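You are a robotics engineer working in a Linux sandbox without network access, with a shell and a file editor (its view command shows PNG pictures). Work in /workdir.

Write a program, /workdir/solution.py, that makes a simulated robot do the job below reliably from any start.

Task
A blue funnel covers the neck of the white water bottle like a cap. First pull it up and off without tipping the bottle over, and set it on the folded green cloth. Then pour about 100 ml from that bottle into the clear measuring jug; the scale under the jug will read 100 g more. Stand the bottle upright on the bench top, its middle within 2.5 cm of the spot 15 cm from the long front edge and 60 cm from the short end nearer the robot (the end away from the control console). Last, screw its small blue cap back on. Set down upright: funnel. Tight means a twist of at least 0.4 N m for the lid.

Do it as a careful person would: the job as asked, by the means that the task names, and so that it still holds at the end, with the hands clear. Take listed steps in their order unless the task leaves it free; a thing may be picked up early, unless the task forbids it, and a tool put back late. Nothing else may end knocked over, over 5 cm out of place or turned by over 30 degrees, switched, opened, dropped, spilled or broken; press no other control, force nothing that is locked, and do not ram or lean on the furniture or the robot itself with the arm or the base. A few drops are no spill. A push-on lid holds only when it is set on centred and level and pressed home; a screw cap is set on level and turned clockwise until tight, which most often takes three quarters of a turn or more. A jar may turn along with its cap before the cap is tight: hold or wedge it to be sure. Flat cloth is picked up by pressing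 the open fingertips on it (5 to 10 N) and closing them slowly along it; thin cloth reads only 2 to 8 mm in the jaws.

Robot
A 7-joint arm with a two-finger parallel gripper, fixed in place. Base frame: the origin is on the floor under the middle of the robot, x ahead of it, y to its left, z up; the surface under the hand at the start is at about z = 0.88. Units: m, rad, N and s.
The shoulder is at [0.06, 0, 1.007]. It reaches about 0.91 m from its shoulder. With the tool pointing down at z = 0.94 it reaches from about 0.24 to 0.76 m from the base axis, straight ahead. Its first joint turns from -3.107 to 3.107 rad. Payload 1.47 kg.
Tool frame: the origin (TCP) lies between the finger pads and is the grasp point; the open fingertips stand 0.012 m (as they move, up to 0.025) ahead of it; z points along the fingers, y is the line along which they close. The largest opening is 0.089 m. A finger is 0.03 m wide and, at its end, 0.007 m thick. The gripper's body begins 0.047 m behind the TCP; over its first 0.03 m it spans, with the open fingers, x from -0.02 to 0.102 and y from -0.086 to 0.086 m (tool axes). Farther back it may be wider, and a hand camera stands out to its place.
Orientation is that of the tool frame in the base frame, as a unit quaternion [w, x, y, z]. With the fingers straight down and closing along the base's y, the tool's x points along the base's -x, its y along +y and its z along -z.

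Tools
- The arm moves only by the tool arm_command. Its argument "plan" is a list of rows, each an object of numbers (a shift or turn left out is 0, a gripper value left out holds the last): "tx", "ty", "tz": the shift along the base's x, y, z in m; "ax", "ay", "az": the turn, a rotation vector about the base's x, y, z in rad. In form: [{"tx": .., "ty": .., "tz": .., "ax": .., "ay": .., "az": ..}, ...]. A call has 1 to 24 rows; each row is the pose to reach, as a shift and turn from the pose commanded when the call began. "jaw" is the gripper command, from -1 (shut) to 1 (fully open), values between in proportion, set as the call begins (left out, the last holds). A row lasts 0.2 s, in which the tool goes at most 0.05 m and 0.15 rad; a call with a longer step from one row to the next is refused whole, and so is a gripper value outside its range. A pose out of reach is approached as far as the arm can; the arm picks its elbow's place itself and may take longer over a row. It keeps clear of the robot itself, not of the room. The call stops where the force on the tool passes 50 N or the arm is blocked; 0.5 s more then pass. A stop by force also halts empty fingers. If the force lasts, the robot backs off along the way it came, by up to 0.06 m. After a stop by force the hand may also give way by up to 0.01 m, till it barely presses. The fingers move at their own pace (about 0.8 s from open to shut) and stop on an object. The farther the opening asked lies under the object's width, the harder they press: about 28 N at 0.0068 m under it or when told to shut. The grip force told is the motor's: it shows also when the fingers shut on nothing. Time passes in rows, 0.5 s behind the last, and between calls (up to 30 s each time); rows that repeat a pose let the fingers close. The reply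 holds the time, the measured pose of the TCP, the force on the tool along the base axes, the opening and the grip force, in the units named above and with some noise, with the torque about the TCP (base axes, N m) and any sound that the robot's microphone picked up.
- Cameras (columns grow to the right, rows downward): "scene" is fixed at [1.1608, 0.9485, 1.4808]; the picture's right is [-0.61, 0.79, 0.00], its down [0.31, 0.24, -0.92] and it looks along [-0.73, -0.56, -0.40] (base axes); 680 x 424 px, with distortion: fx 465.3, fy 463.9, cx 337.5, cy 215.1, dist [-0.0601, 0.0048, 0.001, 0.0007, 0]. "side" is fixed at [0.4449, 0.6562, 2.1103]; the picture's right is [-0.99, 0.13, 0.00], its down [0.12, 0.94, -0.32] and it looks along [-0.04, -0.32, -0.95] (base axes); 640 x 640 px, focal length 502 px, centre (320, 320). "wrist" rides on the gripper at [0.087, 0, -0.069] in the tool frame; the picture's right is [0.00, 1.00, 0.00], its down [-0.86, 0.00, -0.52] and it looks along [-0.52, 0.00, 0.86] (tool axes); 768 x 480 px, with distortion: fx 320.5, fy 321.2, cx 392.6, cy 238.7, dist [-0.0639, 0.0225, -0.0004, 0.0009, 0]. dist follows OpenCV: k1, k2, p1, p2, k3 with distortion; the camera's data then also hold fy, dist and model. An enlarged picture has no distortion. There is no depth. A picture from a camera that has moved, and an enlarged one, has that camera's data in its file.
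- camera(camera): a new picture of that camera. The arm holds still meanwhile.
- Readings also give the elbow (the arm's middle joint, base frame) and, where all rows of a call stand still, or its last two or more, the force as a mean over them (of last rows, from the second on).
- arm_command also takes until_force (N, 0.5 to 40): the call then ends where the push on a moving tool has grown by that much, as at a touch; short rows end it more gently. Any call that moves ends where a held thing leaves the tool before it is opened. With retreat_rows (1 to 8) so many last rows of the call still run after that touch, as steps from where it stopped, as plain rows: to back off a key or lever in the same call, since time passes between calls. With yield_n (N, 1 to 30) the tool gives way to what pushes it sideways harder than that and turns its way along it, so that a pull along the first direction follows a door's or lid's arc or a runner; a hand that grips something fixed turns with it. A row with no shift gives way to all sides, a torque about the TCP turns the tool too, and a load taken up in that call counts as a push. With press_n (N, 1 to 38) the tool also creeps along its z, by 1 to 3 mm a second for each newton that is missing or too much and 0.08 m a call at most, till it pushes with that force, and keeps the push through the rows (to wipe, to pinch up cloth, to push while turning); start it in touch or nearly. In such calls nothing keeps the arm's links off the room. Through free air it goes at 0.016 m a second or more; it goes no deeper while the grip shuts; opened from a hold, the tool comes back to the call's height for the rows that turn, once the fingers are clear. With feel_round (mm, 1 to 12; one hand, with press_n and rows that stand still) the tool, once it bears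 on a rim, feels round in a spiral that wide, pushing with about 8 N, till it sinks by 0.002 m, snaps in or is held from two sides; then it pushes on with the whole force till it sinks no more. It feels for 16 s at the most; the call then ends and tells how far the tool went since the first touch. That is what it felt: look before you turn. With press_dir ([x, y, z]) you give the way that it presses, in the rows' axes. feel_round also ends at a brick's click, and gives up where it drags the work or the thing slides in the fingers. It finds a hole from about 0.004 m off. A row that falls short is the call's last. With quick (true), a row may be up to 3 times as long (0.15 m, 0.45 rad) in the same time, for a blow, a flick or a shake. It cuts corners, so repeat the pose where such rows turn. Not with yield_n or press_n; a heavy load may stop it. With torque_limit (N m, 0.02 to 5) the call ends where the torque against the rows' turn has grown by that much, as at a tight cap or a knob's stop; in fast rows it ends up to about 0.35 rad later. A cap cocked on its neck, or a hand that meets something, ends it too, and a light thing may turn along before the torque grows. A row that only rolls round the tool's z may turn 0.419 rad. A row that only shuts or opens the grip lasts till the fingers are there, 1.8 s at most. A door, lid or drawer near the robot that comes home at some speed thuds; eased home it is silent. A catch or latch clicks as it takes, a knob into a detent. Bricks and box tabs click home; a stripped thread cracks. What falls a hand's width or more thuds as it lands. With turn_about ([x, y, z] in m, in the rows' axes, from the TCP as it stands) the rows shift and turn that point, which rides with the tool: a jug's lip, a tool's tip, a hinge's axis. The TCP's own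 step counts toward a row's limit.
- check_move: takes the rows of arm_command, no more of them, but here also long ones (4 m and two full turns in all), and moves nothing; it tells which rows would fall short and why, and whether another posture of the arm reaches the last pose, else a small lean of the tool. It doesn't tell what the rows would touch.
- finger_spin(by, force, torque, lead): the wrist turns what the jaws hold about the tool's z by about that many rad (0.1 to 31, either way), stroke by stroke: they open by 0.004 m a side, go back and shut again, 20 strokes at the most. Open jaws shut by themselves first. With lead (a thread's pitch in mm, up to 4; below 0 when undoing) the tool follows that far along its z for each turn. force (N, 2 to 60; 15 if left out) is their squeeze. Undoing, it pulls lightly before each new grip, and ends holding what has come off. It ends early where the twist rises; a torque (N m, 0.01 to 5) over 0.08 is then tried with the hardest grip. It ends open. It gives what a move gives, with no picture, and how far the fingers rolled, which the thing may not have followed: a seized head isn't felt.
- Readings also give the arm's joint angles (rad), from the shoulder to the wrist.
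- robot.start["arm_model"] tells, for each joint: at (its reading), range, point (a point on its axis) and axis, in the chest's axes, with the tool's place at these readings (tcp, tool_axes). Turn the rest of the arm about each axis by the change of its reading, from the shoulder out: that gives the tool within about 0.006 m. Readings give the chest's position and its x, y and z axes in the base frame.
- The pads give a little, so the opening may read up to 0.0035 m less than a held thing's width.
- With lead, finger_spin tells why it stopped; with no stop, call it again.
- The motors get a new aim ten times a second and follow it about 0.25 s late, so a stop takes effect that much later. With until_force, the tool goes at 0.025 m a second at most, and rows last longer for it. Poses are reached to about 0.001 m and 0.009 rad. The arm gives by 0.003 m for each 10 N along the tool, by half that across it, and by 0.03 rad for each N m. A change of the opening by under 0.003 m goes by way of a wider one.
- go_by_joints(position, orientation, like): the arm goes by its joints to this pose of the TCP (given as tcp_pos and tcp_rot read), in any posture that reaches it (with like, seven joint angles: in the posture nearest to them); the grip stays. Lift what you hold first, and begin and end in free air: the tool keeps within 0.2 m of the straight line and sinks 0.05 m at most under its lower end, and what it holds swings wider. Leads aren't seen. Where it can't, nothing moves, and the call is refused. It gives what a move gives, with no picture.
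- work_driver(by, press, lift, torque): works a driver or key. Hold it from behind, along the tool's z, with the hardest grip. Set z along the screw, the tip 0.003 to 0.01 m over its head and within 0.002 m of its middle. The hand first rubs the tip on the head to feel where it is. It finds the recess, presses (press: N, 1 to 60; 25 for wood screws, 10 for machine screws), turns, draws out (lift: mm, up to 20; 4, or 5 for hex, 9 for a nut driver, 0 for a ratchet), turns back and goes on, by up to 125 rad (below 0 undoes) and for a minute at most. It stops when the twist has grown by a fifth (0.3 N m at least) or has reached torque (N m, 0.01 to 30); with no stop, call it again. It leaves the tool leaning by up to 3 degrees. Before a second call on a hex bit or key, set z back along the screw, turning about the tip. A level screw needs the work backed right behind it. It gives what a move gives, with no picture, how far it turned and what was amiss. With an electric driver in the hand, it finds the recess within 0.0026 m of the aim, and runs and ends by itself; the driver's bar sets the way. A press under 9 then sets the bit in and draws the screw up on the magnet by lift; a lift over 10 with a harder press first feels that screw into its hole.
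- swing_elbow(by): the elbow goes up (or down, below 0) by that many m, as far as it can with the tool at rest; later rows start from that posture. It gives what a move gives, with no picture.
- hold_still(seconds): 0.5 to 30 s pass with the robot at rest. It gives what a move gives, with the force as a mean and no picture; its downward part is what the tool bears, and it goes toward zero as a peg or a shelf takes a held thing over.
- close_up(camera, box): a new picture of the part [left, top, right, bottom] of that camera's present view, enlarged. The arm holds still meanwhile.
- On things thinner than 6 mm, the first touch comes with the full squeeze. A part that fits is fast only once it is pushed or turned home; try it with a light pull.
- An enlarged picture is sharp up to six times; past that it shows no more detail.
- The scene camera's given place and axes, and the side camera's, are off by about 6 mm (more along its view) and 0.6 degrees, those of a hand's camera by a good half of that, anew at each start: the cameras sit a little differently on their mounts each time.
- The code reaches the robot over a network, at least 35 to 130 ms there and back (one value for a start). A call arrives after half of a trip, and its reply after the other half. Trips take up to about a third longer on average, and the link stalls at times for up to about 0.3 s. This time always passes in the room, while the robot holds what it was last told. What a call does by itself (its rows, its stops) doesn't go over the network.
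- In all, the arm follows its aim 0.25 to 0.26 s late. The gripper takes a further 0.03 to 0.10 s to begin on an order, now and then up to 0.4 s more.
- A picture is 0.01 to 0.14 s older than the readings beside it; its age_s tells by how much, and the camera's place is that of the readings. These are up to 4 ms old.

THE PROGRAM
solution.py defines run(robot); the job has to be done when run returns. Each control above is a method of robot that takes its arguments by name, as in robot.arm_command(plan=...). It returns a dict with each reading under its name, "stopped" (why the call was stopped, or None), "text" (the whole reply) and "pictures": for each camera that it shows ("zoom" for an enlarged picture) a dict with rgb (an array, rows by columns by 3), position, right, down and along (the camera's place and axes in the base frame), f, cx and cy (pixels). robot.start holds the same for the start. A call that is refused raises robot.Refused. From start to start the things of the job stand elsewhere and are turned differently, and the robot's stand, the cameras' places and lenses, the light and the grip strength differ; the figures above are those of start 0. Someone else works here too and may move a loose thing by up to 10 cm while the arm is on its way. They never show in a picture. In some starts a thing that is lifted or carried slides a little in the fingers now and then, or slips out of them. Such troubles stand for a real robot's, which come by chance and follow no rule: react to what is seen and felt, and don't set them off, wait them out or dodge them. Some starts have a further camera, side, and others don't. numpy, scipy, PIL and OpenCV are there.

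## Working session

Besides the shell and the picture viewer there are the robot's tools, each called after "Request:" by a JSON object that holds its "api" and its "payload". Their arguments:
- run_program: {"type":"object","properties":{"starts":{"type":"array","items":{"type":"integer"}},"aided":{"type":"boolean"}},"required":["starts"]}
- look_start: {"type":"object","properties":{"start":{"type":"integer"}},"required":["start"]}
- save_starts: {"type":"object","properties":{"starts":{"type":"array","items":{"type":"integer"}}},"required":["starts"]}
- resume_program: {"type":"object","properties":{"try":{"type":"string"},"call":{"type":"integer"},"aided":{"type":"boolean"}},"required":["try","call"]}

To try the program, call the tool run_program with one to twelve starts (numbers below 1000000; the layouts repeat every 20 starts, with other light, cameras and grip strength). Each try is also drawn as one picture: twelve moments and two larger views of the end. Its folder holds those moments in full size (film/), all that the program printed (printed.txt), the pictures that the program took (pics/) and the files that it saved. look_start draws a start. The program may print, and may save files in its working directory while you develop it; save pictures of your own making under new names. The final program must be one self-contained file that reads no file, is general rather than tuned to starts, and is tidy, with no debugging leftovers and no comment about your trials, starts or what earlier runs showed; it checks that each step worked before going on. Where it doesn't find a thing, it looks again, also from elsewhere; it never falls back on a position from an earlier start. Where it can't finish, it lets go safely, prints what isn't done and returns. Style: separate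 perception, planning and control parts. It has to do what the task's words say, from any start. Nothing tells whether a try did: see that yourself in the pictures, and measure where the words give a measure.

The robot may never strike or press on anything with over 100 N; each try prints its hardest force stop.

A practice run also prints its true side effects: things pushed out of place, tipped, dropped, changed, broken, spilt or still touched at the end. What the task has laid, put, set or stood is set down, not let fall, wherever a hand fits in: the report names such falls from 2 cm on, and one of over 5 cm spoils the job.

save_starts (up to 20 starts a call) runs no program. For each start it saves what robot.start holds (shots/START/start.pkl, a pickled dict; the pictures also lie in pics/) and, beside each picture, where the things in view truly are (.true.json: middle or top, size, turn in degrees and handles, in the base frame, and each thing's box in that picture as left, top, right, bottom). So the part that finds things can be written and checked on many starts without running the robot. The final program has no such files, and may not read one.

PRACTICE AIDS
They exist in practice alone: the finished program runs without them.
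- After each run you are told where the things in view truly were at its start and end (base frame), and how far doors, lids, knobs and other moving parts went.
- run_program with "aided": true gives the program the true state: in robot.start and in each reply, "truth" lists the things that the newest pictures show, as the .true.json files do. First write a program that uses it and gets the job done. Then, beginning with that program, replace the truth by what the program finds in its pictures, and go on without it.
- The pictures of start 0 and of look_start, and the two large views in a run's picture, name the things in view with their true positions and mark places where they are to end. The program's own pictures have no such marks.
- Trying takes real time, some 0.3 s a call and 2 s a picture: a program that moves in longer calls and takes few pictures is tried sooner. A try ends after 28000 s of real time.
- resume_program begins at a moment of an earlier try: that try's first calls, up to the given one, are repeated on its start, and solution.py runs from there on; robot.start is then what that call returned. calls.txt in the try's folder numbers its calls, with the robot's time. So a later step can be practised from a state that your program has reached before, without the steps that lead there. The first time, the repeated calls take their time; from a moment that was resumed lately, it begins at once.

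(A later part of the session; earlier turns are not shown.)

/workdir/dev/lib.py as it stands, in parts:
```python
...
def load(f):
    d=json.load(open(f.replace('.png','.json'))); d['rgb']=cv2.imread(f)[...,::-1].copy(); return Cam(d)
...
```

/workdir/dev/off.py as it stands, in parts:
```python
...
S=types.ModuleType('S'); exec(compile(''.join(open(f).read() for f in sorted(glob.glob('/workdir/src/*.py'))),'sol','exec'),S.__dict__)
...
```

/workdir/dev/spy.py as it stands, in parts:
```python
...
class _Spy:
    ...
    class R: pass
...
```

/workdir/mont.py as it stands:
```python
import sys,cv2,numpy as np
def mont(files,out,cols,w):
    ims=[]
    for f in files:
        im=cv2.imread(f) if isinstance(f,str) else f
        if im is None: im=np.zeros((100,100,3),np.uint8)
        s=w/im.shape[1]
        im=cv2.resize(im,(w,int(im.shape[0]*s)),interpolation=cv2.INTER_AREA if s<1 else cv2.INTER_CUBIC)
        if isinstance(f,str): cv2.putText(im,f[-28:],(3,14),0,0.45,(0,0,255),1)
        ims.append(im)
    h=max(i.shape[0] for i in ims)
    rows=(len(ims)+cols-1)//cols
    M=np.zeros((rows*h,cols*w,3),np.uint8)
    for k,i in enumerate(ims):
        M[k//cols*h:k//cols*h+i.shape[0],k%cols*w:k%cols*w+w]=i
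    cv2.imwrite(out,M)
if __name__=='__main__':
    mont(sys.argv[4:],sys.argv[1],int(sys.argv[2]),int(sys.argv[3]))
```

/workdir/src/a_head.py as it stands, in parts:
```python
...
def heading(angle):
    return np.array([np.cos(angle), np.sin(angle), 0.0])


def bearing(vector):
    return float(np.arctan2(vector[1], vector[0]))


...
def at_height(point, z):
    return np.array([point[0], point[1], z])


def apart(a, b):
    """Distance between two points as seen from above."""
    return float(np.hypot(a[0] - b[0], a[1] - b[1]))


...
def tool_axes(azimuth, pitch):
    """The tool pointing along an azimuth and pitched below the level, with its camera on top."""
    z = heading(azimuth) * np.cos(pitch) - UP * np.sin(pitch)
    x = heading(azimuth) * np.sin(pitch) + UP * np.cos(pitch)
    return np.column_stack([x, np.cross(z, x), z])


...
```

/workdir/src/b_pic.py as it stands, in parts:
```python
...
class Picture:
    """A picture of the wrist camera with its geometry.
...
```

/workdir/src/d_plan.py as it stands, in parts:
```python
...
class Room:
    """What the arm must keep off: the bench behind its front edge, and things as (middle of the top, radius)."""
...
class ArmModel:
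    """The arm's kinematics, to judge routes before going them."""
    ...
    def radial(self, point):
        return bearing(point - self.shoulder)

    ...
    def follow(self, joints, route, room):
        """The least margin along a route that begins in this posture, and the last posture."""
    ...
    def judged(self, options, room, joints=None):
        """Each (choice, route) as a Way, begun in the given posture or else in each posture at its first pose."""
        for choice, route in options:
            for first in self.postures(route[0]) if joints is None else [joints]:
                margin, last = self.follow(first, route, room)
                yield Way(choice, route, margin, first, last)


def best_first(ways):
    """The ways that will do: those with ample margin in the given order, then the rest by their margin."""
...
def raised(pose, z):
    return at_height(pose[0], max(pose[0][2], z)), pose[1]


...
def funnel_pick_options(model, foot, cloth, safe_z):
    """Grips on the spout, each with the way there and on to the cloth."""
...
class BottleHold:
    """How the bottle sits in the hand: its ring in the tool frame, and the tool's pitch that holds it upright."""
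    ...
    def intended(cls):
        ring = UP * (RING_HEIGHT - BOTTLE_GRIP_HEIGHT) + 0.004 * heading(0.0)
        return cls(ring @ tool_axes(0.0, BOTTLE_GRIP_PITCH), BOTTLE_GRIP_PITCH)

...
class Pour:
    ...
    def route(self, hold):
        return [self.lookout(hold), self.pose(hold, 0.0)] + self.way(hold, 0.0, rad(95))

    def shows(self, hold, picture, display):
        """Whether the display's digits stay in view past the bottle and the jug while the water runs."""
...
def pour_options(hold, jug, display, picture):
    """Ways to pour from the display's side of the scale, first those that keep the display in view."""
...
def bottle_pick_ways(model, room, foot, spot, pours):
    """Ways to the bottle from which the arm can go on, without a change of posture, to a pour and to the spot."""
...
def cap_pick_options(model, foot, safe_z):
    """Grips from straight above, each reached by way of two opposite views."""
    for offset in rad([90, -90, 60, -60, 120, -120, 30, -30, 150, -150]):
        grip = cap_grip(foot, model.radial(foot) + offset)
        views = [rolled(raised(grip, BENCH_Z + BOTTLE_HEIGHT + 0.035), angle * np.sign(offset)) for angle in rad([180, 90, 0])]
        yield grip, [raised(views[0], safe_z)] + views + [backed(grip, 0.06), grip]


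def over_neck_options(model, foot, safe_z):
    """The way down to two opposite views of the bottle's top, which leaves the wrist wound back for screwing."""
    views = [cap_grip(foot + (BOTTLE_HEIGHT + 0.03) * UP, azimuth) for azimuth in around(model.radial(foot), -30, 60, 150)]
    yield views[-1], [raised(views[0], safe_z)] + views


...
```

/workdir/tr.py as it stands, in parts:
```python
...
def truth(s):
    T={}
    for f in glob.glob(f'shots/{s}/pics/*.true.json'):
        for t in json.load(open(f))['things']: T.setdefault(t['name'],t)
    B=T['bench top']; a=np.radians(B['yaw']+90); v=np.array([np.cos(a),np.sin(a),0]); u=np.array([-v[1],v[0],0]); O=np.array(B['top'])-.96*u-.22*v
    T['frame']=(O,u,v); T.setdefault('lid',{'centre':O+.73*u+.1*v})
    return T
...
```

```bash
cd /workdir && for s in 203 440; do awk '/== run_cap_down/{f=1} f' runs/028_start$s/log.txt | grep -v "check\|way\|enter\|find_\|close_up" | cut -c1-190 | sed 's/ q \[.*//' | tail -42; echo; done
```

```text
 217 arm_c 5 {'press_n': 20.0} 332.9  [0.4197, 0.258, 1.0862] F [-2.66, -2.15, 15.93] T [-0.31, 0.2, -0.04] lean [0.6 0. ] w 0.0333
     TRUTH lid [0.42, 0.258, 1.067] yaw -153.0 tilt 0
 218 arm_c 21 {'press_n': 20.0, 'torque_limit': 0.14} 337.8 stopped in row 20: the torque grew by the amount [0.4206, 0.2591, 1.0828] F [0.1, -0.7, -0.3] T [-0.05, -0.03, -0.03] lean [0.8 0.
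     TRUTH rinse water bottle [0.421, 0.259, 0.974] yaw -11.0 tilt 0
     TRUTH lid [0.421, 0.259, 1.064] yaw -68.0 tilt 0
 219 arm_c 3 {'jaw': 0.1910112359550562} 339.4  [0.4208, 0.2595, 1.0829] F [0.11, -0.22, 0.52] T [0.03, 0.0, 0.02] lean [0.8 0.7] w 0.0531
 220 arm_c 4  340.8  [0.4211, 0.2606, 1.1081] F [-0.07, 0.19, 0.31] T [0.01, -0.02, -0.01] lean [0.8 0.7] w 0.0531
== tighten_cap
 221 arm_c 3 {'jaw': 0.1910112359550562} 342.1  [0.421, 0.2607, 1.108] F [-0.07, 0.16, 0.11] T [-0.01, 0.01, -0.02] lean [0.8 0.7] w 0.0531
 223 arm_c 5  343.8  [0.4195, 0.2587, 1.1819] F [-0.5, 0.02, 0.12] T [0.02, 0.04, 0.0] lean [0.8 0.7] w 0.0531
 224 go_by 0  346.6  [0.4192, 0.2583, 1.182] F [-0.5, 0.8, 0.4] T [0.01, 0.02, 0.01] lean [0.1 0.1] w 0.0531
 225 hold_ 0 {'seconds': 0.5} 347.7  [0.4191, 0.2583, 1.182] F [-0.3, -0.11, -0.21] T [-0.01, 0.03, 0.0] lean [0.1 0.1] w 0.0531
 227 arm_c 4  349.2  [0.4197, 0.2569, 1.1228] F [0.3, 0.35, -0.26] T [-0.03, -0.04, -0.01] lean [-0.2 -0.2] w 0.0531
 229 arm_c 24  355.1  [0.419, 0.2586, 1.1263] F [0.1, 0.2, 0.8] T [0.0, -0.03, 0.0] lean [-0.3 -0.1] w 0.0531
 230 arm_c 2  356.1  [0.4191, 0.2586, 1.1263] F [0.0, 0.16, 0.11] T [0.02, 0.0, -0.01] lean [-0.3 -0.1] w 0.0531
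 232 arm_c 3 {'jaw': -0.6853932584269662} 359.0  [0.4191, 0.2586, 1.1263] F [0.21, 0.04, -0.06] T [0.0, 0.03, -0.03] lean [-0.3 -0.1] w 0.0146
 233 arm_c 4  360.5  [0.4203, 0.2597, 1.102] F [0.1, 0.17, -0.15] T [-0.03, 0.0, -0.03] lean [ 0.5 -0.1] w 0.0146
 234 arm_c 3  361.7  [0.4216, 0.259, 1.1014] F [-0.24, -0.03, -0.11] T [0.01, 0.02, 0.0] lean [-0.1  0.1] w 0.0146
 235 arm_c 3  362.9  [0.4216, 0.259, 1.1013] F [-0.07, -0.08, -0.02] T [0.0, 0.0, -0.01] lean [-0.1  0.1] w 0.0146
 236 arm_c 3  364.1  [0.4202, 0.2589, 1.1014] F [0.22, 0.08, 0.12] T [-0.02, 0.0, 0.02] lean [-0.1  0.1] w 0.0146
 237 arm_c 7 {'until_force': 3.0} 365.8 stopped in row 5: the force on the tool changed  [0.4203, 0.2591, 1.097] F [-0.1, 0.5, -0.4] T [-0.01, 0.0, 0.03] lean [-0.1  0.1] w 0.0146
 238 arm_c 6  367.6  [0.4201, 0.2588, 1.0967] F [-0.23, 0.43, 10.87] T [-0.07, 0.04, -0.01] lean [0.2 0.4] w 0.0146
 239 arm_c 6  369.9  [0.421, 0.2597, 1.0964] F [-2.89, -2.02, 22.08] T [-0.06, 0.09, -0.02] lean [ 0.1 -0.2] w 0.0146
     TRUTH lid [0.422, 0.259, 1.064] yaw -68.0 tilt 0
 240 arm_c 6  371.7  [0.4203, 0.2594, 1.0962] F [-2.06, -1.75, 31.91] T [-0.13, 0.09, 0.08] lean [ 0.3 -0.1] w 0.0148
     TRUTH lid [0.421, 0.259, 1.064] yaw -68.0 tilt 0
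 241 arm_c 6  373.5  [0.42, 0.2589, 1.0962] F [0.21, -1.75, 41.34] T [-0.08, 0.1, 0.04] lean [0.3 0.5] w 0.015
 242 arm_c 6  375.4  [0.4204, 0.2596, 1.096] F [-1.8, -0.37, 44.1] T [-0.08, 0.02, -0.02] lean [ 0.  -0.3] w 0.015
 243 arm_c 6  377.2  [0.4204, 0.2594, 1.096] F [-1.23, -1.57, 45.42] T [-0.12, 0.01, 0.03] lean [-0.1 -0. ] w 0.0157
 244 arm_c 6  379.0  [0.4203, 0.2589, 1.0961] F [0.11, -0.49, 47.01] T [0.01, -0.05, 0.04] lean [0.1 0.3] w 0.0157
 245 arm_c 16 {'torque_limit': 0.45} 381.8 stopped in row 5: the torque grew by the amount  [0.4206, 0.2595, 1.0968] F [-0.3, -0.8, 2.5] T [0.02, 0.01, 0.04] lean [0.2 0.2] w 0.0139
 246 arm_c 3  383.0  [0.4195, 0.2602, 1.1137] F [-0.21, -0.31, 0.33] T [0.01, 0.0, -0.03] lean [-0.1 -0.1] w 0.0139
 247 arm_c 3  384.2  [0.4213, 0.2592, 1.1136] F [-0.14, -0.34, -0.26] T [0.01, 0.03, -0.01] lean [-0.1 -0.1] w 0.0139
 248 arm_c 3  385.4  [0.421, 0.2587, 1.1149] F [0.18, 0.2, 0.33] T [0.0, 0.0, 0.01] lean [0.2 0.3] w 0.0139
 249 arm_c 3  386.6  [0.4197, 0.2595, 1.1151] F [0.01, -0.06, 0.1] T [-0.02, -0.01, 0.01] lean [-0.1 -0.1] w 0.0139
 250 arm_c 3 {'jaw': 1.0} 388.4  [0.419, 0.26, 1.1153] F [-0.09, 0.07, -0.07] T [0.01, 0.01, 0.02] lean [-0.1 -0.1] w 0.0886
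== search capped bottle
 252 arm_c 5  390.2  [0.4209, 0.2609, 1.1831] F [-0.06, -0.17, 0.48] T [0.01, -0.01, 0.0] lean [-0.  -0.1] w 0.0886
 253 go_by 0  393.8  [0.2791, 0.1574, 1.1824] F [-0.6, 0.7, -0.8] T [0.04, 0.01, -0.01] lean  w 0.0886
 254 hold_ 0 {'seconds': 0.5} 394.9  [0.2792, 0.1574, 1.1822] F [-0.08, 0.17, 0.01] T [0.01, -0.02, 0.0] lean  w 0.0886
 255 camera
real 1669

 193 arm_c 5 {'until_force': 2.5} 277.0  [0.5299, 0.2406, 1.0852] F [-0.04, -0.02, 0.22] T [0.0, 0.03, 0.01] lean [0.  0.1] w 0.0524
 194 arm_c 3 {'jaw': -1.0} 278.6  [0.5299, 0.2407, 1.0852] F [0.1, 0.09, 0.07] T [-0.05, 0.0, -0.01] lean [0.  0.1] w 0.0333
 195 hold_ 0 {'seconds': 0.5} 279.7  [0.5299, 0.2407, 1.0852] F [-0.2, 0.27, -0.09] T [-0.01, 0.04, 0.02] lean [0.  0.1] w 0.0333
 196 arm_c 5 {'press_n': 20.0} 281.3  [0.53, 0.2409, 1.0851] F [-2.27, -1.32, 14.83] T [-0.19, 0.23, -0.03] lean [0.6 0.2] w 0.0333
 197 arm_c 21 {'press_n': 20.0, 'torque_limit': 0.14} 286.2 stopped in row 20: the torque grew by the amount [0.5303, 0.2406, 1.0823] F [-0.8, 0.6, 0.8] T [-0.01, 0.04, -0.04] lean [0.8 0.1]
     TRUTH rinse water bottle [0.53, 0.24, 0.974] yaw 85.0 tilt 0
     TRUTH lid [0.53, 0.24, 1.064] yaw -109.0 tilt 0
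 198 arm_c 3 {'jaw': 0.1910112359550562} 288.0  [0.5305, 0.2414, 1.0822] F [-0.28, -0.27, -0.04] T [-0.01, -0.01, 0.01] lean [0.8 0.1] w 0.0523
 199 arm_c 4  289.4  [0.5311, 0.2402, 1.1067] F [0.15, -0.31, 0.1] T [0.0, 0.02, -0.01] lean [0.8 0.1] w 0.053
== tighten_cap
 200 arm_c 3 {'jaw': 0.1910112359550562} 290.6  [0.531, 0.2402, 1.1067] F [0.09, -0.14, -0.11] T [-0.04, 0.01, 0.03] lean [0.8 0.1] w 0.053
 202 arm_c 5  292.2  [0.5304, 0.2401, 1.1832] F [-0.2, 0.01, 0.29] T [0.04, -0.01, -0.01] lean [0.8 0.1] w 0.0525
 203 go_by 0  295.0  [0.5296, 0.2404, 1.1822] F [0.3, -0.9, -0.1] T [-0.01, 0.03, 0.01] lean [0.1 0.1] w 0.0525
 204 hold_ 0 {'seconds': 0.5} 296.1  [0.5295, 0.2404, 1.1823] F [0.06, -0.11, -0.17] T [0.01, 0.0, 0.0] lean [0.1 0.1] w 0.0525
 206 arm_c 4  297.5  [0.5286, 0.2395, 1.124] F [0.11, -0.09, -0.43] T [-0.02, 0.04, 0.01] lean [-0.1 -0.1] w 0.0525
 208 arm_c 24  303.5  [0.5292, 0.2426, 1.1252] F [0.2, 0.3, 0.7] T [0.01, 0.03, 0.01] lean [0.  0.2] w 0.0525
 209 arm_c 2  304.5  [0.5289, 0.2431, 1.1248] F [-0.29, 0.02, -0.01] T [0.01, 0.03, 0.0] lean [0.  0.2] w 0.0524
 211 arm_c 3 {'jaw': -0.6853932584269662} 306.5  [0.5289, 0.2431, 1.1248] F [-0.06, 0.04, 0.02] T [0.03, 0.04, 0.01] lean [0.  0.2] w 0.0136
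 212 arm_c 4  307.9  [0.5295, 0.2395, 1.1017] F [0.1, 0.1, 0.0] T [-0.02, -0.01, -0.04] lean [-0.2 -0.2] w 0.0136
 213 arm_c 3  309.1  [0.5305, 0.2397, 1.101] F [0.18, 0.44, 0.0] T [0.01, -0.03, -0.02] lean [ 0.2 -0.1] w 0.0136
 214 arm_c 7 {'until_force': 3.0} 310.8 stopped in row 5: the force on the tool changed  [0.5303, 0.24, 1.0972] F [0.0, -0.6, -0.1] T [0.02, 0.04, 0.03] lean [ 0.2 -0.1] w 0.0136
 215 arm_c 6  312.6  [0.5315, 0.2403, 1.0967] F [-1.88, -0.54, 8.81] T [-0.02, 0.18, 0.0] lean [0.5 0.1] w 0.0136
     TRUTH rinse water bottle [0.531, 0.24, 0.974] yaw 85.0 tilt 0
     TRUTH lid [0.531, 0.24, 1.064] yaw -109.0 tilt 0
 216 arm_c 6  314.4  [0.5304, 0.2403, 1.0965] F [-1.07, -1.28, 19.72] T [-0.06, -0.05, -0.02] lean [ 0.3 -0. ] w 0.0138
     TRUTH rinse water bottle [0.53, 0.24, 0.974] yaw 85.0 tilt 0
     TRUTH lid [0.53, 0.24, 1.064] yaw -109.0 tilt 0
 217 arm_c 6  316.1  [0.5306, 0.2401, 1.0963] F [-1.06, -1.24, 32.67] T [-0.11, 0.07, 0.05] lean [-0.1  0.2] w 0.0142
 218 arm_c 6  318.0  [0.5306, 0.2396, 1.096] F [0.13, -0.27, 43.15] T [0.03, 0.02, 0.02] lean [0.1 0.5] w 0.0147
 219 arm_c 6  319.8  [0.5305, 0.2403, 1.0959] F [0.58, -0.05, 46.88] T [0.01, -0.04, 0.02] lean [-0.1 -0.3] w 0.0152
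 220 arm_c 16 {'torque_limit': 0.45} 323.2 stopped in row 7: the torque grew by the amount  [0.5307, 0.2409, 1.0969] F [-1.1, 0.0, 3.5] T [-0.01, 0.02, 0.03] lean [ 0.1 -0.2] w 0.0135
 221 arm_c 3  324.3  [0.5314, 0.2401, 1.1127] F [-0.13, -0.41, 0.48] T [0.02, -0.02, 0.02] lean [-0.3  0. ] w 0.0135
 222 arm_c 3  325.5  [0.5312, 0.2416, 1.1146] F [-0.25, 0.01, 0.25] T [-0.05, 0.01, 0.01] lean [ 0.1 -0.2] w 0.0135
 223 arm_c 3  326.7  [0.5302, 0.2407, 1.1141] F [0.21, 0.03, -0.03] T [-0.01, -0.03, 0.01] lean [0.4 0.2] w 0.0135
 224 arm_c 3  327.9  [0.5305, 0.2413, 1.1144] F [-0.32, 0.07, 0.15] T [0.0, 0.0, -0.02] lean [-0.3  0. ] w 0.0135
 225 arm_c 3 {'jaw': 1.0} 329.7  [0.5305, 0.2412, 1.1144] F [-0.02, -0.14, -0.07] T [0.03, -0.01, 0.01] lean [-0.3  0. ] w 0.089
== search capped bottle
 227 arm_c 5  331.4  [0.5305, 0.2403, 1.182] F [-0.2, -0.33, 0.7] T [0.01, 0.01, 0.01] lean [-0.3  0. ] w 0.089
 228 go_by 0  334.9  [0.3748, 0.1605, 1.1822] F [0.9, 0.1, 0.5] T [0.02, 0.01, 0.03] lean  w 0.089
 229 hold_ 0 {'seconds': 0.5} 336.0  [0.375, 0.1606, 1.1823] F [-0.4, -0.27, 0.14] T [0.0, 0.0, 0.01] lean  w 0.089
 230 camera
real 1639
```

```bash
cd /workdir && cat tr.py; cat > dev/t39.py <<'E'
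from off import *
for s in range(20):
    T=truth(s); b=T['bench top']; yaw=np.radians(b['yaw']); c=np.array(b.get('top',b.get('centre')))
    u=-S.heading(yaw); v=S.heading(yaw+np.pi/2); corner=c-.96*u-.22*v
    f=lambda p:np.round([(np.array(p)-corner)@u,(np.array(p)-corner)@v],3)
    print(s,b['yaw'],'base',f([0,0,0]),'shoulder',f([.06,0,0]),'bottle',f(T['rinse water bottle']['centre']),'cloth',f(T['folded cleaning cloth']['centre']),'jug',f(T['measuring jug']['centre']))
E
cd dev; python3 t39.py
```

```text
import json,glob,pickle,numpy as np
def truth(s):
    T={}
    for f in glob.glob(f'shots/{s}/pics/*.true.json'):
        for t in json.load(open(f))['things']: T.setdefault(t['name'],t)
    B=T['bench top']; a=np.radians(B['yaw']+90); v=np.array([np.cos(a),np.sin(a),0]); u=np.array([-v[1],v[0],0]); O=np.array(B['top'])-.96*u-.22*v
    T['frame']=(O,u,v); T.setdefault('lid',{'centre':O+.73*u+.1*v})
    return T
if __name__=='__main__':
  for s in range(20):
    T=truth(s); d=pickle.load(open(f'shots/{s}/start.pkl','rb'))
    print(s,list(d['pictures']),d['tcp_pos'],d['tcp_rot'],d['chest position'],d['joint angles'], d['arm_model']['point'][0])
    for n,t in T.items():
        if 'button' in n: continue
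        print('    ',n[:14],t.get('centre',t.get('top')),t.get('size'),t.get('yaw'),t.get('tilt'),t.get('foot_top_z'))Traceback (most recent call last):
  File "/workdir/dev/t39.py", line 3, in <module>
    T=truth(s); b=T['bench top']; yaw=np.radians(b['yaw']); c=np.array(b.get('top',b.get('centre')))
  File "/workdir/tr.py", line 6, in truth
    B=T['bench top']; a=np.radians(B['yaw']+90); v=np.array([np.cos(a),np.sin(a),0]); u=np.array([-v[1],v[0],0]); O=np.array(B['top'])-.96*u-.22*v
      ~^^^^^^^^^^^^^
KeyError: 'bench top'
```

```bash
cd /workdir && python3 dev/t39.py
```

```text
0 -90.0 base [ 0.36 -0.38] shoulder [ 0.36 -0.32] bottle [0.523 0.131] cloth [1.102 0.104] jug [0.245 0.158]
1 -90.0 base [ 0.36 -0.33] shoulder [ 0.36 -0.27] bottle [0.636 0.139] cloth [1.12  0.146] jug [0.245 0.158]
2 -45.0 base [ 0.76 -0.38] shoulder [ 0.717 -0.338] bottle [0.541 0.153] cloth [1.116 0.122] jug [0.246 0.158]
3 -45.0 base [ 0.71 -0.33] shoulder [ 0.667 -0.288] bottle [0.468 0.163] cloth [1.05 0.27] jug [0.245 0.158]
4 -90.0 base [ 0.56 -0.28] shoulder [ 0.56 -0.22] bottle [0.563 0.146] cloth [1.027 0.311] jug [0.245 0.158]
5 -90.0 base [ 0.61 -0.33] shoulder [ 0.61 -0.27] bottle [0.641 0.164] cloth [1.109 0.227] jug [0.245 0.158]
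6 -90.0 base [ 0.41 -0.38] shoulder [ 0.41 -0.32] bottle [0.427 0.124] cloth [1.084 0.088] jug [0.245 0.158]
7 -45.0 base [ 0.66 -0.38] shoulder [ 0.618 -0.337] bottle [0.581 0.146] cloth [1.018 0.193] jug [0.246 0.159]
8 -90.0 base [ 0.41 -0.33] shoulder [ 0.41 -0.27] bottle [0.647 0.121] cloth [1.056 0.179] jug [0.245 0.158]
9 -45.0 base [ 0.76 -0.28] shoulder [ 0.717 -0.237] bottle [0.582 0.125] cloth [1.07  0.261] jug [0.245 0.158]
10 -90.0 base [ 0.41 -0.33] shoulder [ 0.41 -0.27] bottle [0.453 0.123] cloth [1.039 0.084] jug [0.245 0.158]
11 -45.0 base [ 0.61  -0.329] shoulder [ 0.568 -0.287] bottle [0.471 0.122] cloth [1.084 0.183] jug [0.245 0.158]
12 -135.0 base [ 0.36 -0.38] shoulder [ 0.402 -0.338] bottle [0.478 0.155] cloth [1.118 0.098] jug [0.245 0.157]
13 -45.0 base [ 0.61  -0.329] shoulder [ 0.568 -0.287] bottle [0.478 0.156] cloth [1.045 0.214] jug [0.245 0.158]
14 -90.0 base [ 0.31 -0.33] shoulder [ 0.31 -0.27] bottle [0.406 0.13 ] cloth [0.969 0.178] jug [0.245 0.158]
15 -90.0 base [ 0.41 -0.33] shoulder [ 0.41 -0.27] bottle [0.575 0.14 ] cloth [1.087 0.186] jug [0.245 0.158]
16 -90.0 base [ 0.36 -0.33] shoulder [ 0.36 -0.27] bottle [0.531 0.159] cloth [1.043 0.177] jug [0.245 0.158]
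17 -45.0 base [ 0.71 -0.33] shoulder [ 0.667 -0.288] bottle [0.437 0.129] cloth [1.113 0.099] jug [0.245 0.158]
18 -90.0 base [ 0.41 -0.38] shoulder [ 0.41 -0.32] bottle [0.601 0.139] cloth [1.027 0.215] jug [0.245 0.158]
19 -90.0 base [ 0.41 -0.43] shoulder [ 0.41 -0.37] bottle [0.556 0.14 ] cloth [1.046 0.102] jug [0.245 0.158]
```

```bash
cd /workdir && cat > dev/t40.py <<'E'
from off import *
import os
from itertools import islice
seed=int(sys.argv[1]); rng=np.random.default_rng(seed)
st=pickle.load(open('shots/0/start.pkl','rb')); m=S.ArmModel(st); pic=S.Picture(st['pictures']['wrist'],st,np.zeros(9))
n=0
while n<int(sys.argv[2]):
    yaw=rng.choice([-45,-90,-135]); bu=rng.choice(np.arange(.26,.87,.05)); bv=rng.choice([-.23,-.28,-.33,-.38,-.43,-.48])
    v=S.heading(np.radians(yaw+90)); u=np.array([-v[1],v[0],0]); O=S.at_height(-bu*u-bv*v,.88)
    P=lambda a,b,z=0:O+a*u+b*v+z*S.UP
    bt=(rng.uniform(.39,.66),rng.uniform(.115,.17)); cl=(rng.uniform(.96,1.13),rng.uniform(.08,.32))
    bottle=P(*bt); cloth=P(*cl,.02); jug=P(.26,.158,.163); disp=(P(.26,.054,.018),S.bearing(-u)); spot=P(.6,.15); cap=P(.73,.1)
    if S.apart(cloth,m.shoulder)>.885 or S.apart(jug,m.shoulder)>.76 or S.apart(cap,m.shoulder)>.72: continue
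    n+=1; safe=1.242; t=time.time()
    J=(jug,.072); R=lambda *th:S.Room(list(th),O,v)
    f=next(S.best_first(m.judged(S.funnel_pick_options(m,bottle+.127*S.UP,cloth,safe),R((bottle+.192*S.UP,.036),J))),None)
    F=(cloth+.125*S.UP,.02); h=S.BottleHold.intended(); pours=S.pour_options(h,jug,disp,pic)
    b=next(S.best_first(S.bottle_pick_ways(m,R(F,J),bottle,spot,pours)),None); shows=None; pm=None
    if b:
        _,q=m.follow(b.first,b.route[1:5],R(F,J))
        p=next(S.best_first(m.judged(pours,R(F,J),q)),None)
        if p: shows=p.choice.shows(h,pic,disp); pm=p.margin
    B=(spot+.192*S.UP,.036)
    c=next(S.best_first(m.judged(S.cap_pick_options(m,cap,1.182),R(F,J,B))),None); cm=None
    if c:
        g=c.route[-1]; ax=S.tool_axes(m.radial(spot),np.pi/2)
        cm=m.follow(c.last,[S.raised(g,1.12),(S.at_height(spot,1.12),ax),(S.at_height(spot,1.085),ax)],R(F,J))[0]
    o=next(S.best_first(m.judged(S.over_neck_options(m,spot,1.182),R(F,J,B))),None)
    r=lambda x:None if x is None else round(float(getattr(x,'margin',x)),2)
    print(yaw,round(bu,2),bv,np.round(bt,2),np.round(cl,2),'d',[round(S.apart(x,m.shoulder),2) for x in (bottle,cloth,jug,cap)],'funnel',r(f),'bottle',r(b),r(pm),shows,'cap',r(c),r(cm),'neck',r(o),round(time.time()-t),flush=True)
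E
(OMP_NUM_THREADS=1 timeout 560 python3 dev/t40.py 1 60 > v/p1.txt 2>&1 &) ; OMP_NUM_THREADS=1 timeout 560 python3 dev/t40.py 2 60 > v/p2.txt 2>&1; sleep 2; cat v/p1.txt v/p2.txt | sort -k1,1n -k2,2n | cut -c1-160
```

```text
-135 0.26 -0.28 [0.47 0.13] [1.01 0.22] d [0.4, 0.84, 0.4, 0.54] funnel 1.33 bottle 1.02 1.03 True cap 1.93 2.44 neck 1.76 5
-135 0.31 -0.23 [0.63 0.17] [0.99 0.12] d [0.45, 0.71, 0.36, 0.47] funnel 1.18 bottle 1.35 1.37 True cap 1.93 2.31 neck 1.89 13
-135 0.41 -0.23 [0.61 0.12] [1.06 0.25] d [0.35, 0.75, 0.4, 0.4] funnel 1.09 bottle 1.42 1.47 False cap 1.93 2.27 neck 2.25 23
-135 0.41 -0.28 [0.41 0.16] [0.97 0.25] d [0.4, 0.71, 0.44, 0.44] funnel 1.21 bottle 1.23 1.23 False cap 1.93 2.27 neck 1.91 16
-135 0.41 -0.28 [0.48 0.15] [1.08 0.14] d [0.39, 0.74, 0.44, 0.44] funnel 1.03 bottle 1.23 1.23 False cap 1.93 2.27 neck 1.91 23
-135 0.41 -0.38 [0.65 0.14] [1.09 0.21] d [0.52, 0.84, 0.53, 0.52] funnel 1.08 bottle 1.08 1.14 True cap 1.93 2.38 neck 1.81 6
-135 0.41 -0.43 [0.39 0.13] [0.96 0.28] d [0.52, 0.84, 0.58, 0.56] funnel 1.08 bottle 1.51 1.03 True cap 1.27 2.49 neck 1.45 8
-135 0.41 -0.43 [0.5  0.15] [0.96 0.26] d [0.54, 0.83, 0.58, 0.56] funnel 1.07 bottle 1.51 1.02 True cap 1.27 2.49 neck 1.45 6
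-135 0.46 -0.43 [0.42 0.14] [1.   0.12] d [0.53, 0.71, 0.6, 0.54] funnel 1.23 bottle 1.26 1.25 True cap 1.94 2.42 neck 1.88 11
-135 0.51 -0.23 [0.65 0.15] [1.12 0.16] d [0.35, 0.67, 0.45, 0.34] funnel 1.08 bottle 1.42 1.38 True cap 1.93 2.36 neck 2.5 17
-135 0.56 -0.43 [0.6  0.13] [1.04 0.11] d [0.52, 0.66, 0.64, 0.5] funnel 1.06 bottle 1.08 1.09 True cap 1.94 2.35 neck 1.92 13
-135 0.61 -0.33 [0.47 0.15] [1.12 0.12] d [0.48, 0.62, 0.59, 0.4] funnel 1.02 bottle 1.04 1.72 True cap 1.93 2.27 neck 1.8 14
-135 0.61 -0.33 [0.65 0.15] [1.08 0.21] d [0.44, 0.65, 0.59, 0.4] funnel 1.03 bottle 1.56 1.76 True cap 1.93 2.27 neck 1.8 15
-135 0.66 -0.28 [0.49 0.12] [0.97 0.13] d [0.41, 0.46, 0.59, 0.34] funnel 1.55 bottle 1.19 1.29 True cap 1.93 2.36 neck 2.0 8
-135 0.66 -0.33 [0.46 0.14] [1.1  0.11] d [0.49, 0.56, 0.63, 0.39] funnel 1.04 bottle 1.15 1.09 True cap 1.93 2.28 neck 1.77 13
-135 0.71 -0.23 [0.42 0.13] [1.11 0.24] d [0.46, 0.56, 0.6, 0.29] funnel 1.06 bottle 1.05 1.03 True cap 1.72 2.08 neck 2.23 7
-135 0.71 -0.23 [0.65 0.14] [0.98 0.23] d [0.35, 0.48, 0.6, 0.29] funnel 1.48 bottle 1.05 1.27 True cap 1.72 2.08 neck 2.23 2
-135 0.71 -0.33 [0.43 0.13] [1.05 0.21] d [0.53, 0.58, 0.66, 0.39] funnel 0.96 bottle 1.01 1.39 True cap 1.93 2.28 neck 1.75 15
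-135 0.76 -0.23 [0.44 0.12] [1.1  0.31] d [0.47, 0.58, 0.64, 0.3] funnel 1.07 bottle 1.36 1.31 True cap 1.81 2.16 neck 2.05 8
-135 0.76 -0.23 [0.54 0.15] [0.98 0.23] d [0.43, 0.45, 0.64, 0.3] funnel 1.46 bottle 1.36 1.35 True cap 1.81 2.16 neck 2.05 3
-135 0.76 -0.33 [0.57 0.15] [0.99 0.09] d [0.5, 0.42, 0.7, 0.39] funnel 1.16 bottle 1.04 1.04 True cap 1.93 2.28 neck 1.75 10
-135 0.76 -0.38 [0.49 0.15] [1.07 0.14] d [0.57, 0.55, 0.73, 0.44] funnel 1.13 bottle 1.05 1.05 True cap 1.95 2.28 neck 1.88 7
-135 0.76 -0.38 [0.64 0.17] [1.04 0.24] d [0.53, 0.62, 0.73, 0.44] funnel 1.09 bottle 1.05 1.05 True cap 1.95 2.28 neck 1.88 14
-135 0.81 -0.23 [0.56 0.15] [1.1  0.15] d [0.45, 0.42, 0.69, 0.31] funnel 1.19 bottle 1.07 1.05 True cap 1.78 2.33 neck 1.87 3
-135 0.81 -0.28 [0.61 0.12] [1.1  0.12] d [0.43, 0.43, 0.71, 0.36] funnel 1.23 bottle 1.21 1.21 True cap 1.89 2.32 neck 1.75 7
-135 0.81 -0.33 [0.47 0.16] [0.99 0.27] d [0.59, 0.58, 0.74, 0.41] funnel 1.11 bottle 1.2 1.21 True cap 1.93 2.27 neck 1.8 6
-135 0.86 -0.23 [0.56 0.15] [0.97 0.27] d [0.48, 0.47, 0.73, 0.34] funnel 1.05 bottle 1.38 1.38 True cap 1.51 2.37 neck 1.76 11
-135 0.86 -0.28 [0.43 0.12] [0.99 0.13] d [0.59, 0.37, 0.75, 0.38] funnel 1.06 bottle 1.39 1.4 True cap 1.64 2.29 neck 1.76 9
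-90 0.31 -0.28 [0.62 0.16] [1.04 0.15] d [0.49, 0.82, 0.38, 0.53] funnel 1.12 bottle 1.53 1.53 True cap 1.91 2.4 neck 1.75 6
-90 0.31 -0.43 [0.66 0.14] [1.01 0.09] d [0.62, 0.84, 0.53, 0.63] funnel 1.08 bottle 1.43 1.56 True cap None None neck None 7
-90 0.36 -0.23 [0.43 0.14] [0.98 0.25] d [0.32, 0.75, 0.34, 0.46] funnel 1.07 bottle 1.22 1.28 True cap 1.93 2.29 neck 2.0 7
-90 0.36 -0.23 [0.54 0.12] [1.01 0.3 ] d [0.34, 0.8, 0.34, 0.46] funnel 1.09 bottle 1.22 1.29 True cap 1.93 2.29 neck 2.0 10
-90 0.36 -0.33 [0.63 0.15] [1.1 0.2] d [0.5, 0.88, 0.44, 0.52] funnel 0.93 bottle 1.42 1.42 True cap 1.92 2.39 neck 1.75 13
-90 0.36 -0.43 [0.61 0.17] [0.99 0.2 ] d [0.59, 0.84, 0.54, 0.6] funnel 1.03 bottle 1.09 1.23 True cap None None neck None 4
-90 0.41 -0.28 [0.55 0.16] [1.07 0.17] d [0.41, 0.76, 0.41, 0.45] funnel 1.09 bottle 1.0 1.02 True cap 1.93 2.28 neck 1.9 6
-90 0.41 -0.28 [0.59 0.14] [1.07 0.13] d [0.4, 0.75, 0.41, 0.45] funnel 1.02 bottle 1.0 1.03 True cap 1.93 2.28 neck 1.9 10
-90 0.41 -0.28 [0.63 0.13] [1.04 0.17] d [0.41, 0.74, 0.41, 0.45] funnel 1.03 bottle 1.0 1.03 True cap 1.93 2.28 neck 1.9 7
-90 0.41 -0.33 [0.54 0.13] [1.13 0.14] d [0.42, 0.83, 0.45, 0.49] funnel 1.24 bottle 1.14 1.14 True cap 1.92 2.33 neck 1.75 6
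-90 0.41 -0.43 [0.61 0.13] [1.01 0.28] d [0.54, 0.88, 0.55, 0.57] funnel 1.01 bottle 1.39 1.38 True cap 0.77 2.0 neck 1.62 5
-90 0.46 -0.23 [0.56 0.16] [1.06 0.14] d [0.35, 0.68, 0.38, 0.38] funnel 1.1 bottle 1.22 1.27 False cap 1.93 2.29 neck 2.42 23
-90 0.46 -0.23 [0.64 0.13] [1.13 0.26] d [0.35, 0.8, 0.38, 0.38] funnel 1.05 bottle 1.22 1.28 False cap 1.93 2.29 neck 2.42 19
-90 0.46 -0.43 [0.42 0.16] [1.1  0.12] d [0.53, 0.81, 0.56, 0.54] funnel 1.07 bottle 1.55 1.55 True cap 1.93 2.43 neck 1.93 8
-90 0.46 -0.48 [0.5  0.15] [0.96 0.24] d [0.57, 0.83, 0.61, 0.59] funnel 1.12 bottle 1.38 1.38 True cap None None neck None 5
-90 0.51 -0.28 [0.66 0.17] [1.13 0.14] d [0.41, 0.71, 0.45, 0.39] funnel 1.22 bottle 1.01 1.35 True cap 1.93 2.28 neck 2.15 19
-90 0.51 -0.43 [0.5  0.13] [1.08 0.09] d [0.5, 0.74, 0.58, 0.52] funnel 1.02 bottle 1.23 1.22 True cap 1.93 2.38 neck 1.88 10
-90 0.56 -0.23 [0.65 0.15] [1.05 0.15] d [0.34, 0.58, 0.44, 0.32] funnel 1.05 bottle 1.42 1.47 True cap 1.93 2.4 neck 2.68 16
-90 0.56 -0.28 [0.55 0.12] [0.96 0.28] d [0.34, 0.64, 0.48, 0.36] funnel 1.01 bottle 1.46 1.45 True cap 1.93 2.31 neck 2.22 16
-90 0.56 -0.28 [0.65 0.17] [1.1  0.24] d [0.4, 0.71, 0.48, 0.36] funnel 1.19 bottle 1.44 1.42 True cap 1.93 2.31 neck 2.22 19
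-90 0.56 -0.43 [0.43 0.17] [1.01 0.18] d [0.55, 0.71, 0.61, 0.5] funnel 1.3 bottle 1.39 1.38 True cap 1.93 2.34 neck 1.85 12
-90 0.56 -0.43 [0.51 0.16] [1.1  0.17] d [0.54, 0.77, 0.61, 0.5] funnel 1.03 bottle 1.39 1.38 True cap 1.93 2.34 neck 1.85 10
-90 0.56 -0.48 [0.41 0.13] [1.06 0.26] d [0.57, 0.85, 0.65, 0.55] funnel 1.18 bottle 1.31 1.3 True cap 1.86 2.45 neck 0.53 6
-90 0.61 -0.23 [0.51 0.15] [1.05 0.23] d [0.34, 0.6, 0.48, 0.3] funnel 1.0 bottle 1.01 1.01 True cap 1.8 2.15 neck 2.7 11
-90 0.66 -0.48 [0.64 0.12] [0.98 0.17] d [0.54, 0.67, 0.7, 0.52] funnel 1.07 bottle 1.03 1.19 True cap 1.93 2.39 neck None 14
-90 0.71 -0.28 [0.63 0.12] [1.01 0.32] d [0.34, 0.62, 0.59, 0.32] funnel 1.01 bottle 1.31 1.09 True cap 1.93 2.41 neck 2.11 11
-90 0.71 -0.38 [0.52 0.15] [1.07 0.25] d [0.51, 0.67, 0.66, 0.42] funnel 1.09 bottle 1.16 1.12 True cap 1.93 2.27 neck 1.75 10
-90 0.71 -0.38 [0.6  0.14] [1.13 0.23] d [0.47, 0.69, 0.66, 0.42] funnel 1.14 bottle 1.16 1.13 True cap 1.93 2.27 neck 1.75 9
-90 0.76 -0.33 [0.56 0.14] [1.02 0.2 ] d [0.45, 0.54, 0.66, 0.37] funnel 1.03 bottle 1.02 1.4 True cap 1.93 2.3 neck 1.77 10
-90 0.76 -0.33 [0.64 0.12] [1.05 0.19] d [0.41, 0.54, 0.66, 0.37] funnel 1.01 bottle 1.02 1.01 True cap 1.93 2.3 neck 1.77 10
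-90 0.76 -0.38 [0.51 0.13] [0.97 0.12] d [0.51, 0.49, 0.69, 0.42] funnel 1.02 bottle 1.03 0.98 True cap 1.93 2.27 neck 1.77 11
-90 0.76 -0.38 [0.53 0.16] [0.99 0.28] d [0.53, 0.64, 0.69, 0.42] funnel 1.0 bottle 1.03 0.98 True cap 1.93 2.27 neck 1.77 8
-90 0.76 -0.43 [0.42 0.17] [1.09 0.16] d [0.64, 0.62, 0.73, 0.47] funnel 1.03 bottle 0.94 0.95 True cap 1.93 2.3 neck 1.95 17
-90 0.76 -0.43 [0.49 0.14] [1.02 0.11] d [0.58, 0.54, 0.73, 0.47] funnel 1.17 bottle 0.94 0.94 True cap 1.93 2.3 neck 1.95 9
-90 0.76 -0.43 [0.55 0.15] [1.05 0.31] d [0.56, 0.74, 0.73, 0.47] funnel 1.05 bottle 0.94 0.94 True cap 1.93 2.3 neck 1.95 11
-90 0.76 -0.43 [0.57 0.15] [0.97 0.18] d [0.55, 0.59, 0.73, 0.47] funnel 1.19 bottle 0.94 0.94 True cap 1.93 2.3 neck 1.95 14
-90 0.81 -0.23 [0.53 0.13] [1.03 0.13] d [0.41, 0.38, 0.64, 0.28] funnel 1.19 bottle 1.46 1.5 True cap 1.65 2.01 neck 2.13 6
-90 0.81 -0.23 [0.65 0.14] [1.01 0.28] d [0.35, 0.5, 0.64, 0.28] funnel 1.38 bottle 1.46 1.6 True cap 1.65 2.01 neck 2.13 3
-90 0.81 -0.28 [0.52 0.12] [1.1  0.23] d [0.45, 0.53, 0.67, 0.33] funnel 1.14 bottle 1.3 1.28 True cap 1.93 2.38 neck 1.86 9
-90 0.81 -0.38 [0.5  0.14] [1.06 0.29] d [0.56, 0.66, 0.73, 0.43] funnel 1.2 bottle 1.07 1.07 True cap 1.93 2.27 neck 1.83 11
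-90 0.86 -0.28 [0.43 0.12] [1.01 0.28] d [0.55, 0.52, 0.71, 0.35] funnel 1.04 bottle 1.23 1.23 True cap 1.81 2.34 neck 1.77 16
-45 0.36 -0.23 [0.59 0.12] [1.11 0.18] d [0.41, 0.87, 0.35, 0.5] funnel 1.01 bottle 1.34 1.37 True cap 1.93 2.35 neck 1.8 4
-45 0.41 -0.23 [0.49 0.14] [1.1  0.28] d [0.35, 0.86, 0.36, 0.46] funnel 1.01 bottle 1.2 1.24 True cap 1.93 2.29 neck 1.94 5
-45 0.41 -0.28 [0.46 0.16] [1.08 0.11] d [0.41, 0.79, 0.41, 0.5] funnel 1.06 bottle 1.11 1.12 True cap 1.93 2.33 neck 1.77 6
-45 0.41 -0.43 [0.4  0.17] [1.06 0.1 ] d [0.56, 0.85, 0.56, 0.61] funnel 1.0 bottle 1.56 1.58 True cap None None neck None 4
-45 0.46 -0.23 [0.48 0.16] [1.1  0.16] d [0.35, 0.77, 0.38, 0.42] funnel 1.15 bottle 1.02 1.05 False cap 1.93 2.27 neck 2.13 20
-45 0.46 -0.33 [0.44 0.13] [1.09 0.15] d [0.42, 0.8, 0.47, 0.5] funnel 1.11 bottle 1.31 1.3 True cap 1.93 2.34 neck 1.75 6
-45 0.46 -0.33 [0.52 0.16] [1.01 0.09] d [0.46, 0.7, 0.47, 0.5] funnel 1.19 bottle 1.31 1.31 True cap 1.93 2.34 neck 1.75 11
-45 0.46 -0.43 [0.43 0.12] [1.07 0.2 ] d [0.51, 0.87, 0.57, 0.58] funnel 1.0 bottle 1.27 1.26 True cap None None neck 0.85 15
-45 0.46 -0.43 [0.45 0.17] [1.07 0.12] d [0.56, 0.82, 0.57, 0.58] funnel 1.06 bottle 1.27 1.26 True cap None None neck 0.85 7
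-45 0.46 -0.43 [0.58 0.12] [1.03 0.08] d [0.54, 0.77, 0.57, 0.58] funnel 1.02 bottle 1.27 1.26 True cap None None neck 0.85 8
-45 0.51 -0.43 [0.48 0.14] [0.97 0.15] d [0.53, 0.74, 0.58, 0.55] funnel 1.33 bottle 1.47 1.47 True cap 1.62 2.46 neck 1.62 10
-45 0.51 -0.48 [0.47 0.17] [0.98 0.18] d [0.6, 0.8, 0.63, 0.6] funnel 1.07 bottle 1.31 1.3 True cap None None neck None 8
-45 0.56 -0.23 [0.47 0.14] [1.07 0.11] d [0.33, 0.62, 0.43, 0.36] funnel 1.1 bottle 1.1 1.11 False cap 1.93 2.32 neck 2.44 29
-45 0.56 -0.23 [0.56 0.12] [0.97 0.1 ] d [0.31, 0.54, 0.43, 0.36] funnel 1.35 bottle 1.1 1.11 False cap 1.93 2.32 neck 2.44 18
-45 0.56 -0.33 [0.65 0.15] [1.06 0.1 ] d [0.46, 0.66, 0.51, 0.44] funnel 1.06 bottle 1.19 1.21 True cap 1.93 2.28 neck 1.78 12
-45 0.56 -0.38 [0.45 0.16] [1.01 0.3 ] d [0.5, 0.8, 0.56, 0.49] funnel 1.11 bottle 1.2 1.19 True cap 1.93 2.32 neck 1.77 9
-45 0.56 -0.38 [0.47 0.12] [0.96 0.3 ] d [0.46, 0.77, 0.56, 0.49] funnel 1.09 bottle 1.2 1.2 True cap 1.93 2.32 neck 1.77 9
-45 0.56 -0.43 [0.44 0.14] [1.02 0.23] d [0.54, 0.8, 0.6, 0.53] funnel 1.07 bottle 1.15 1.14 True cap 1.94 2.41 neck 1.95 7
-45 0.66 -0.28 [0.5  0.12] [1.07 0.17] d [0.38, 0.61, 0.53, 0.36] funnel 1.0 bottle 1.12 1.12 True cap 1.93 2.32 neck 2.09 19
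-45 0.66 -0.33 [0.46 0.14] [1.05 0.19] d [0.46, 0.65, 0.57, 0.4] funnel 1.03 bottle 1.25 1.45 True cap 1.93 2.27 neck 1.81 18
-45 0.66 -0.33 [0.61 0.14] [1.11 0.16] d [0.42, 0.67, 0.57, 0.4] funnel 1.07 bottle 1.25 1.45 True cap 1.93 2.27 neck 1.81 17
-45 0.66 -0.33 [0.65 0.16] [0.98 0.28] d [0.45, 0.67, 0.57, 0.4] funnel 1.07 bottle 1.25 1.45 True cap 1.93 2.27 neck 1.81 17
-45 0.71 -0.33 [0.4  0.16] [0.97 0.28] d [0.52, 0.64, 0.6, 0.39] funnel 1.02 bottle 1.28 1.28 False cap 1.93 2.28 neck 1.79 29
-45 0.71 -0.33 [0.49 0.14] [0.96 0.12] d [0.47, 0.5, 0.6, 0.39] funnel 1.02 bottle 1.56 1.86 True cap 1.93 2.28 neck 1.79 16
-45 0.71 -0.38 [0.51 0.16] [1.07 0.27] d [0.53, 0.73, 0.64, 0.44] funnel 1.3 bottle 1.55 1.06 True cap 1.93 2.28 neck 1.77 16
-45 0.71 -0.38 [0.53 0.13] [0.98 0.09] d [0.48, 0.53, 0.64, 0.44] funnel 1.02 bottle 1.56 1.08 True cap 1.93 2.28 neck 1.77 15
-45 0.76 -0.23 [0.57 0.12] [1.04 0.19] d [0.34, 0.49, 0.57, 0.29] funnel 1.12 bottle 1.43 1.31 True cap 1.71 2.07 neck 2.35 10
-45 0.76 -0.33 [0.5  0.15] [1.12 0.19] d [0.48, 0.63, 0.64, 0.39] funnel 1.04 bottle 1.24 1.21 True cap 1.93 2.28 neck 1.77 13
-45 0.76 -0.38 [0.4  0.13] [1.07 0.22] d [0.56, 0.66, 0.67, 0.44] funnel 1.08 bottle 1.01 1.37 True cap 1.93 2.27 neck 1.79 8
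-45 0.81 -0.28 [0.48 0.12] [1.09 0.12] d [0.46, 0.48, 0.64, 0.34] funnel 1.5 bottle 1.08 1.03 True cap 1.93 2.36 neck 1.87 4
-45 0.86 -0.23 [0.49 0.13] [1.11 0.18] d [0.46, 0.47, 0.66, 0.3] funnel 1.13 bottle 1.44 1.42 True cap 1.85 2.2 neck 1.99 3
-45 0.86 -0.28 [0.4  0.13] [1.07 0.21] d [0.55, 0.52, 0.68, 0.35] funnel 1.03 bottle 1.29 1.25 True cap 1.93 2.34 neck 1.79 12
```

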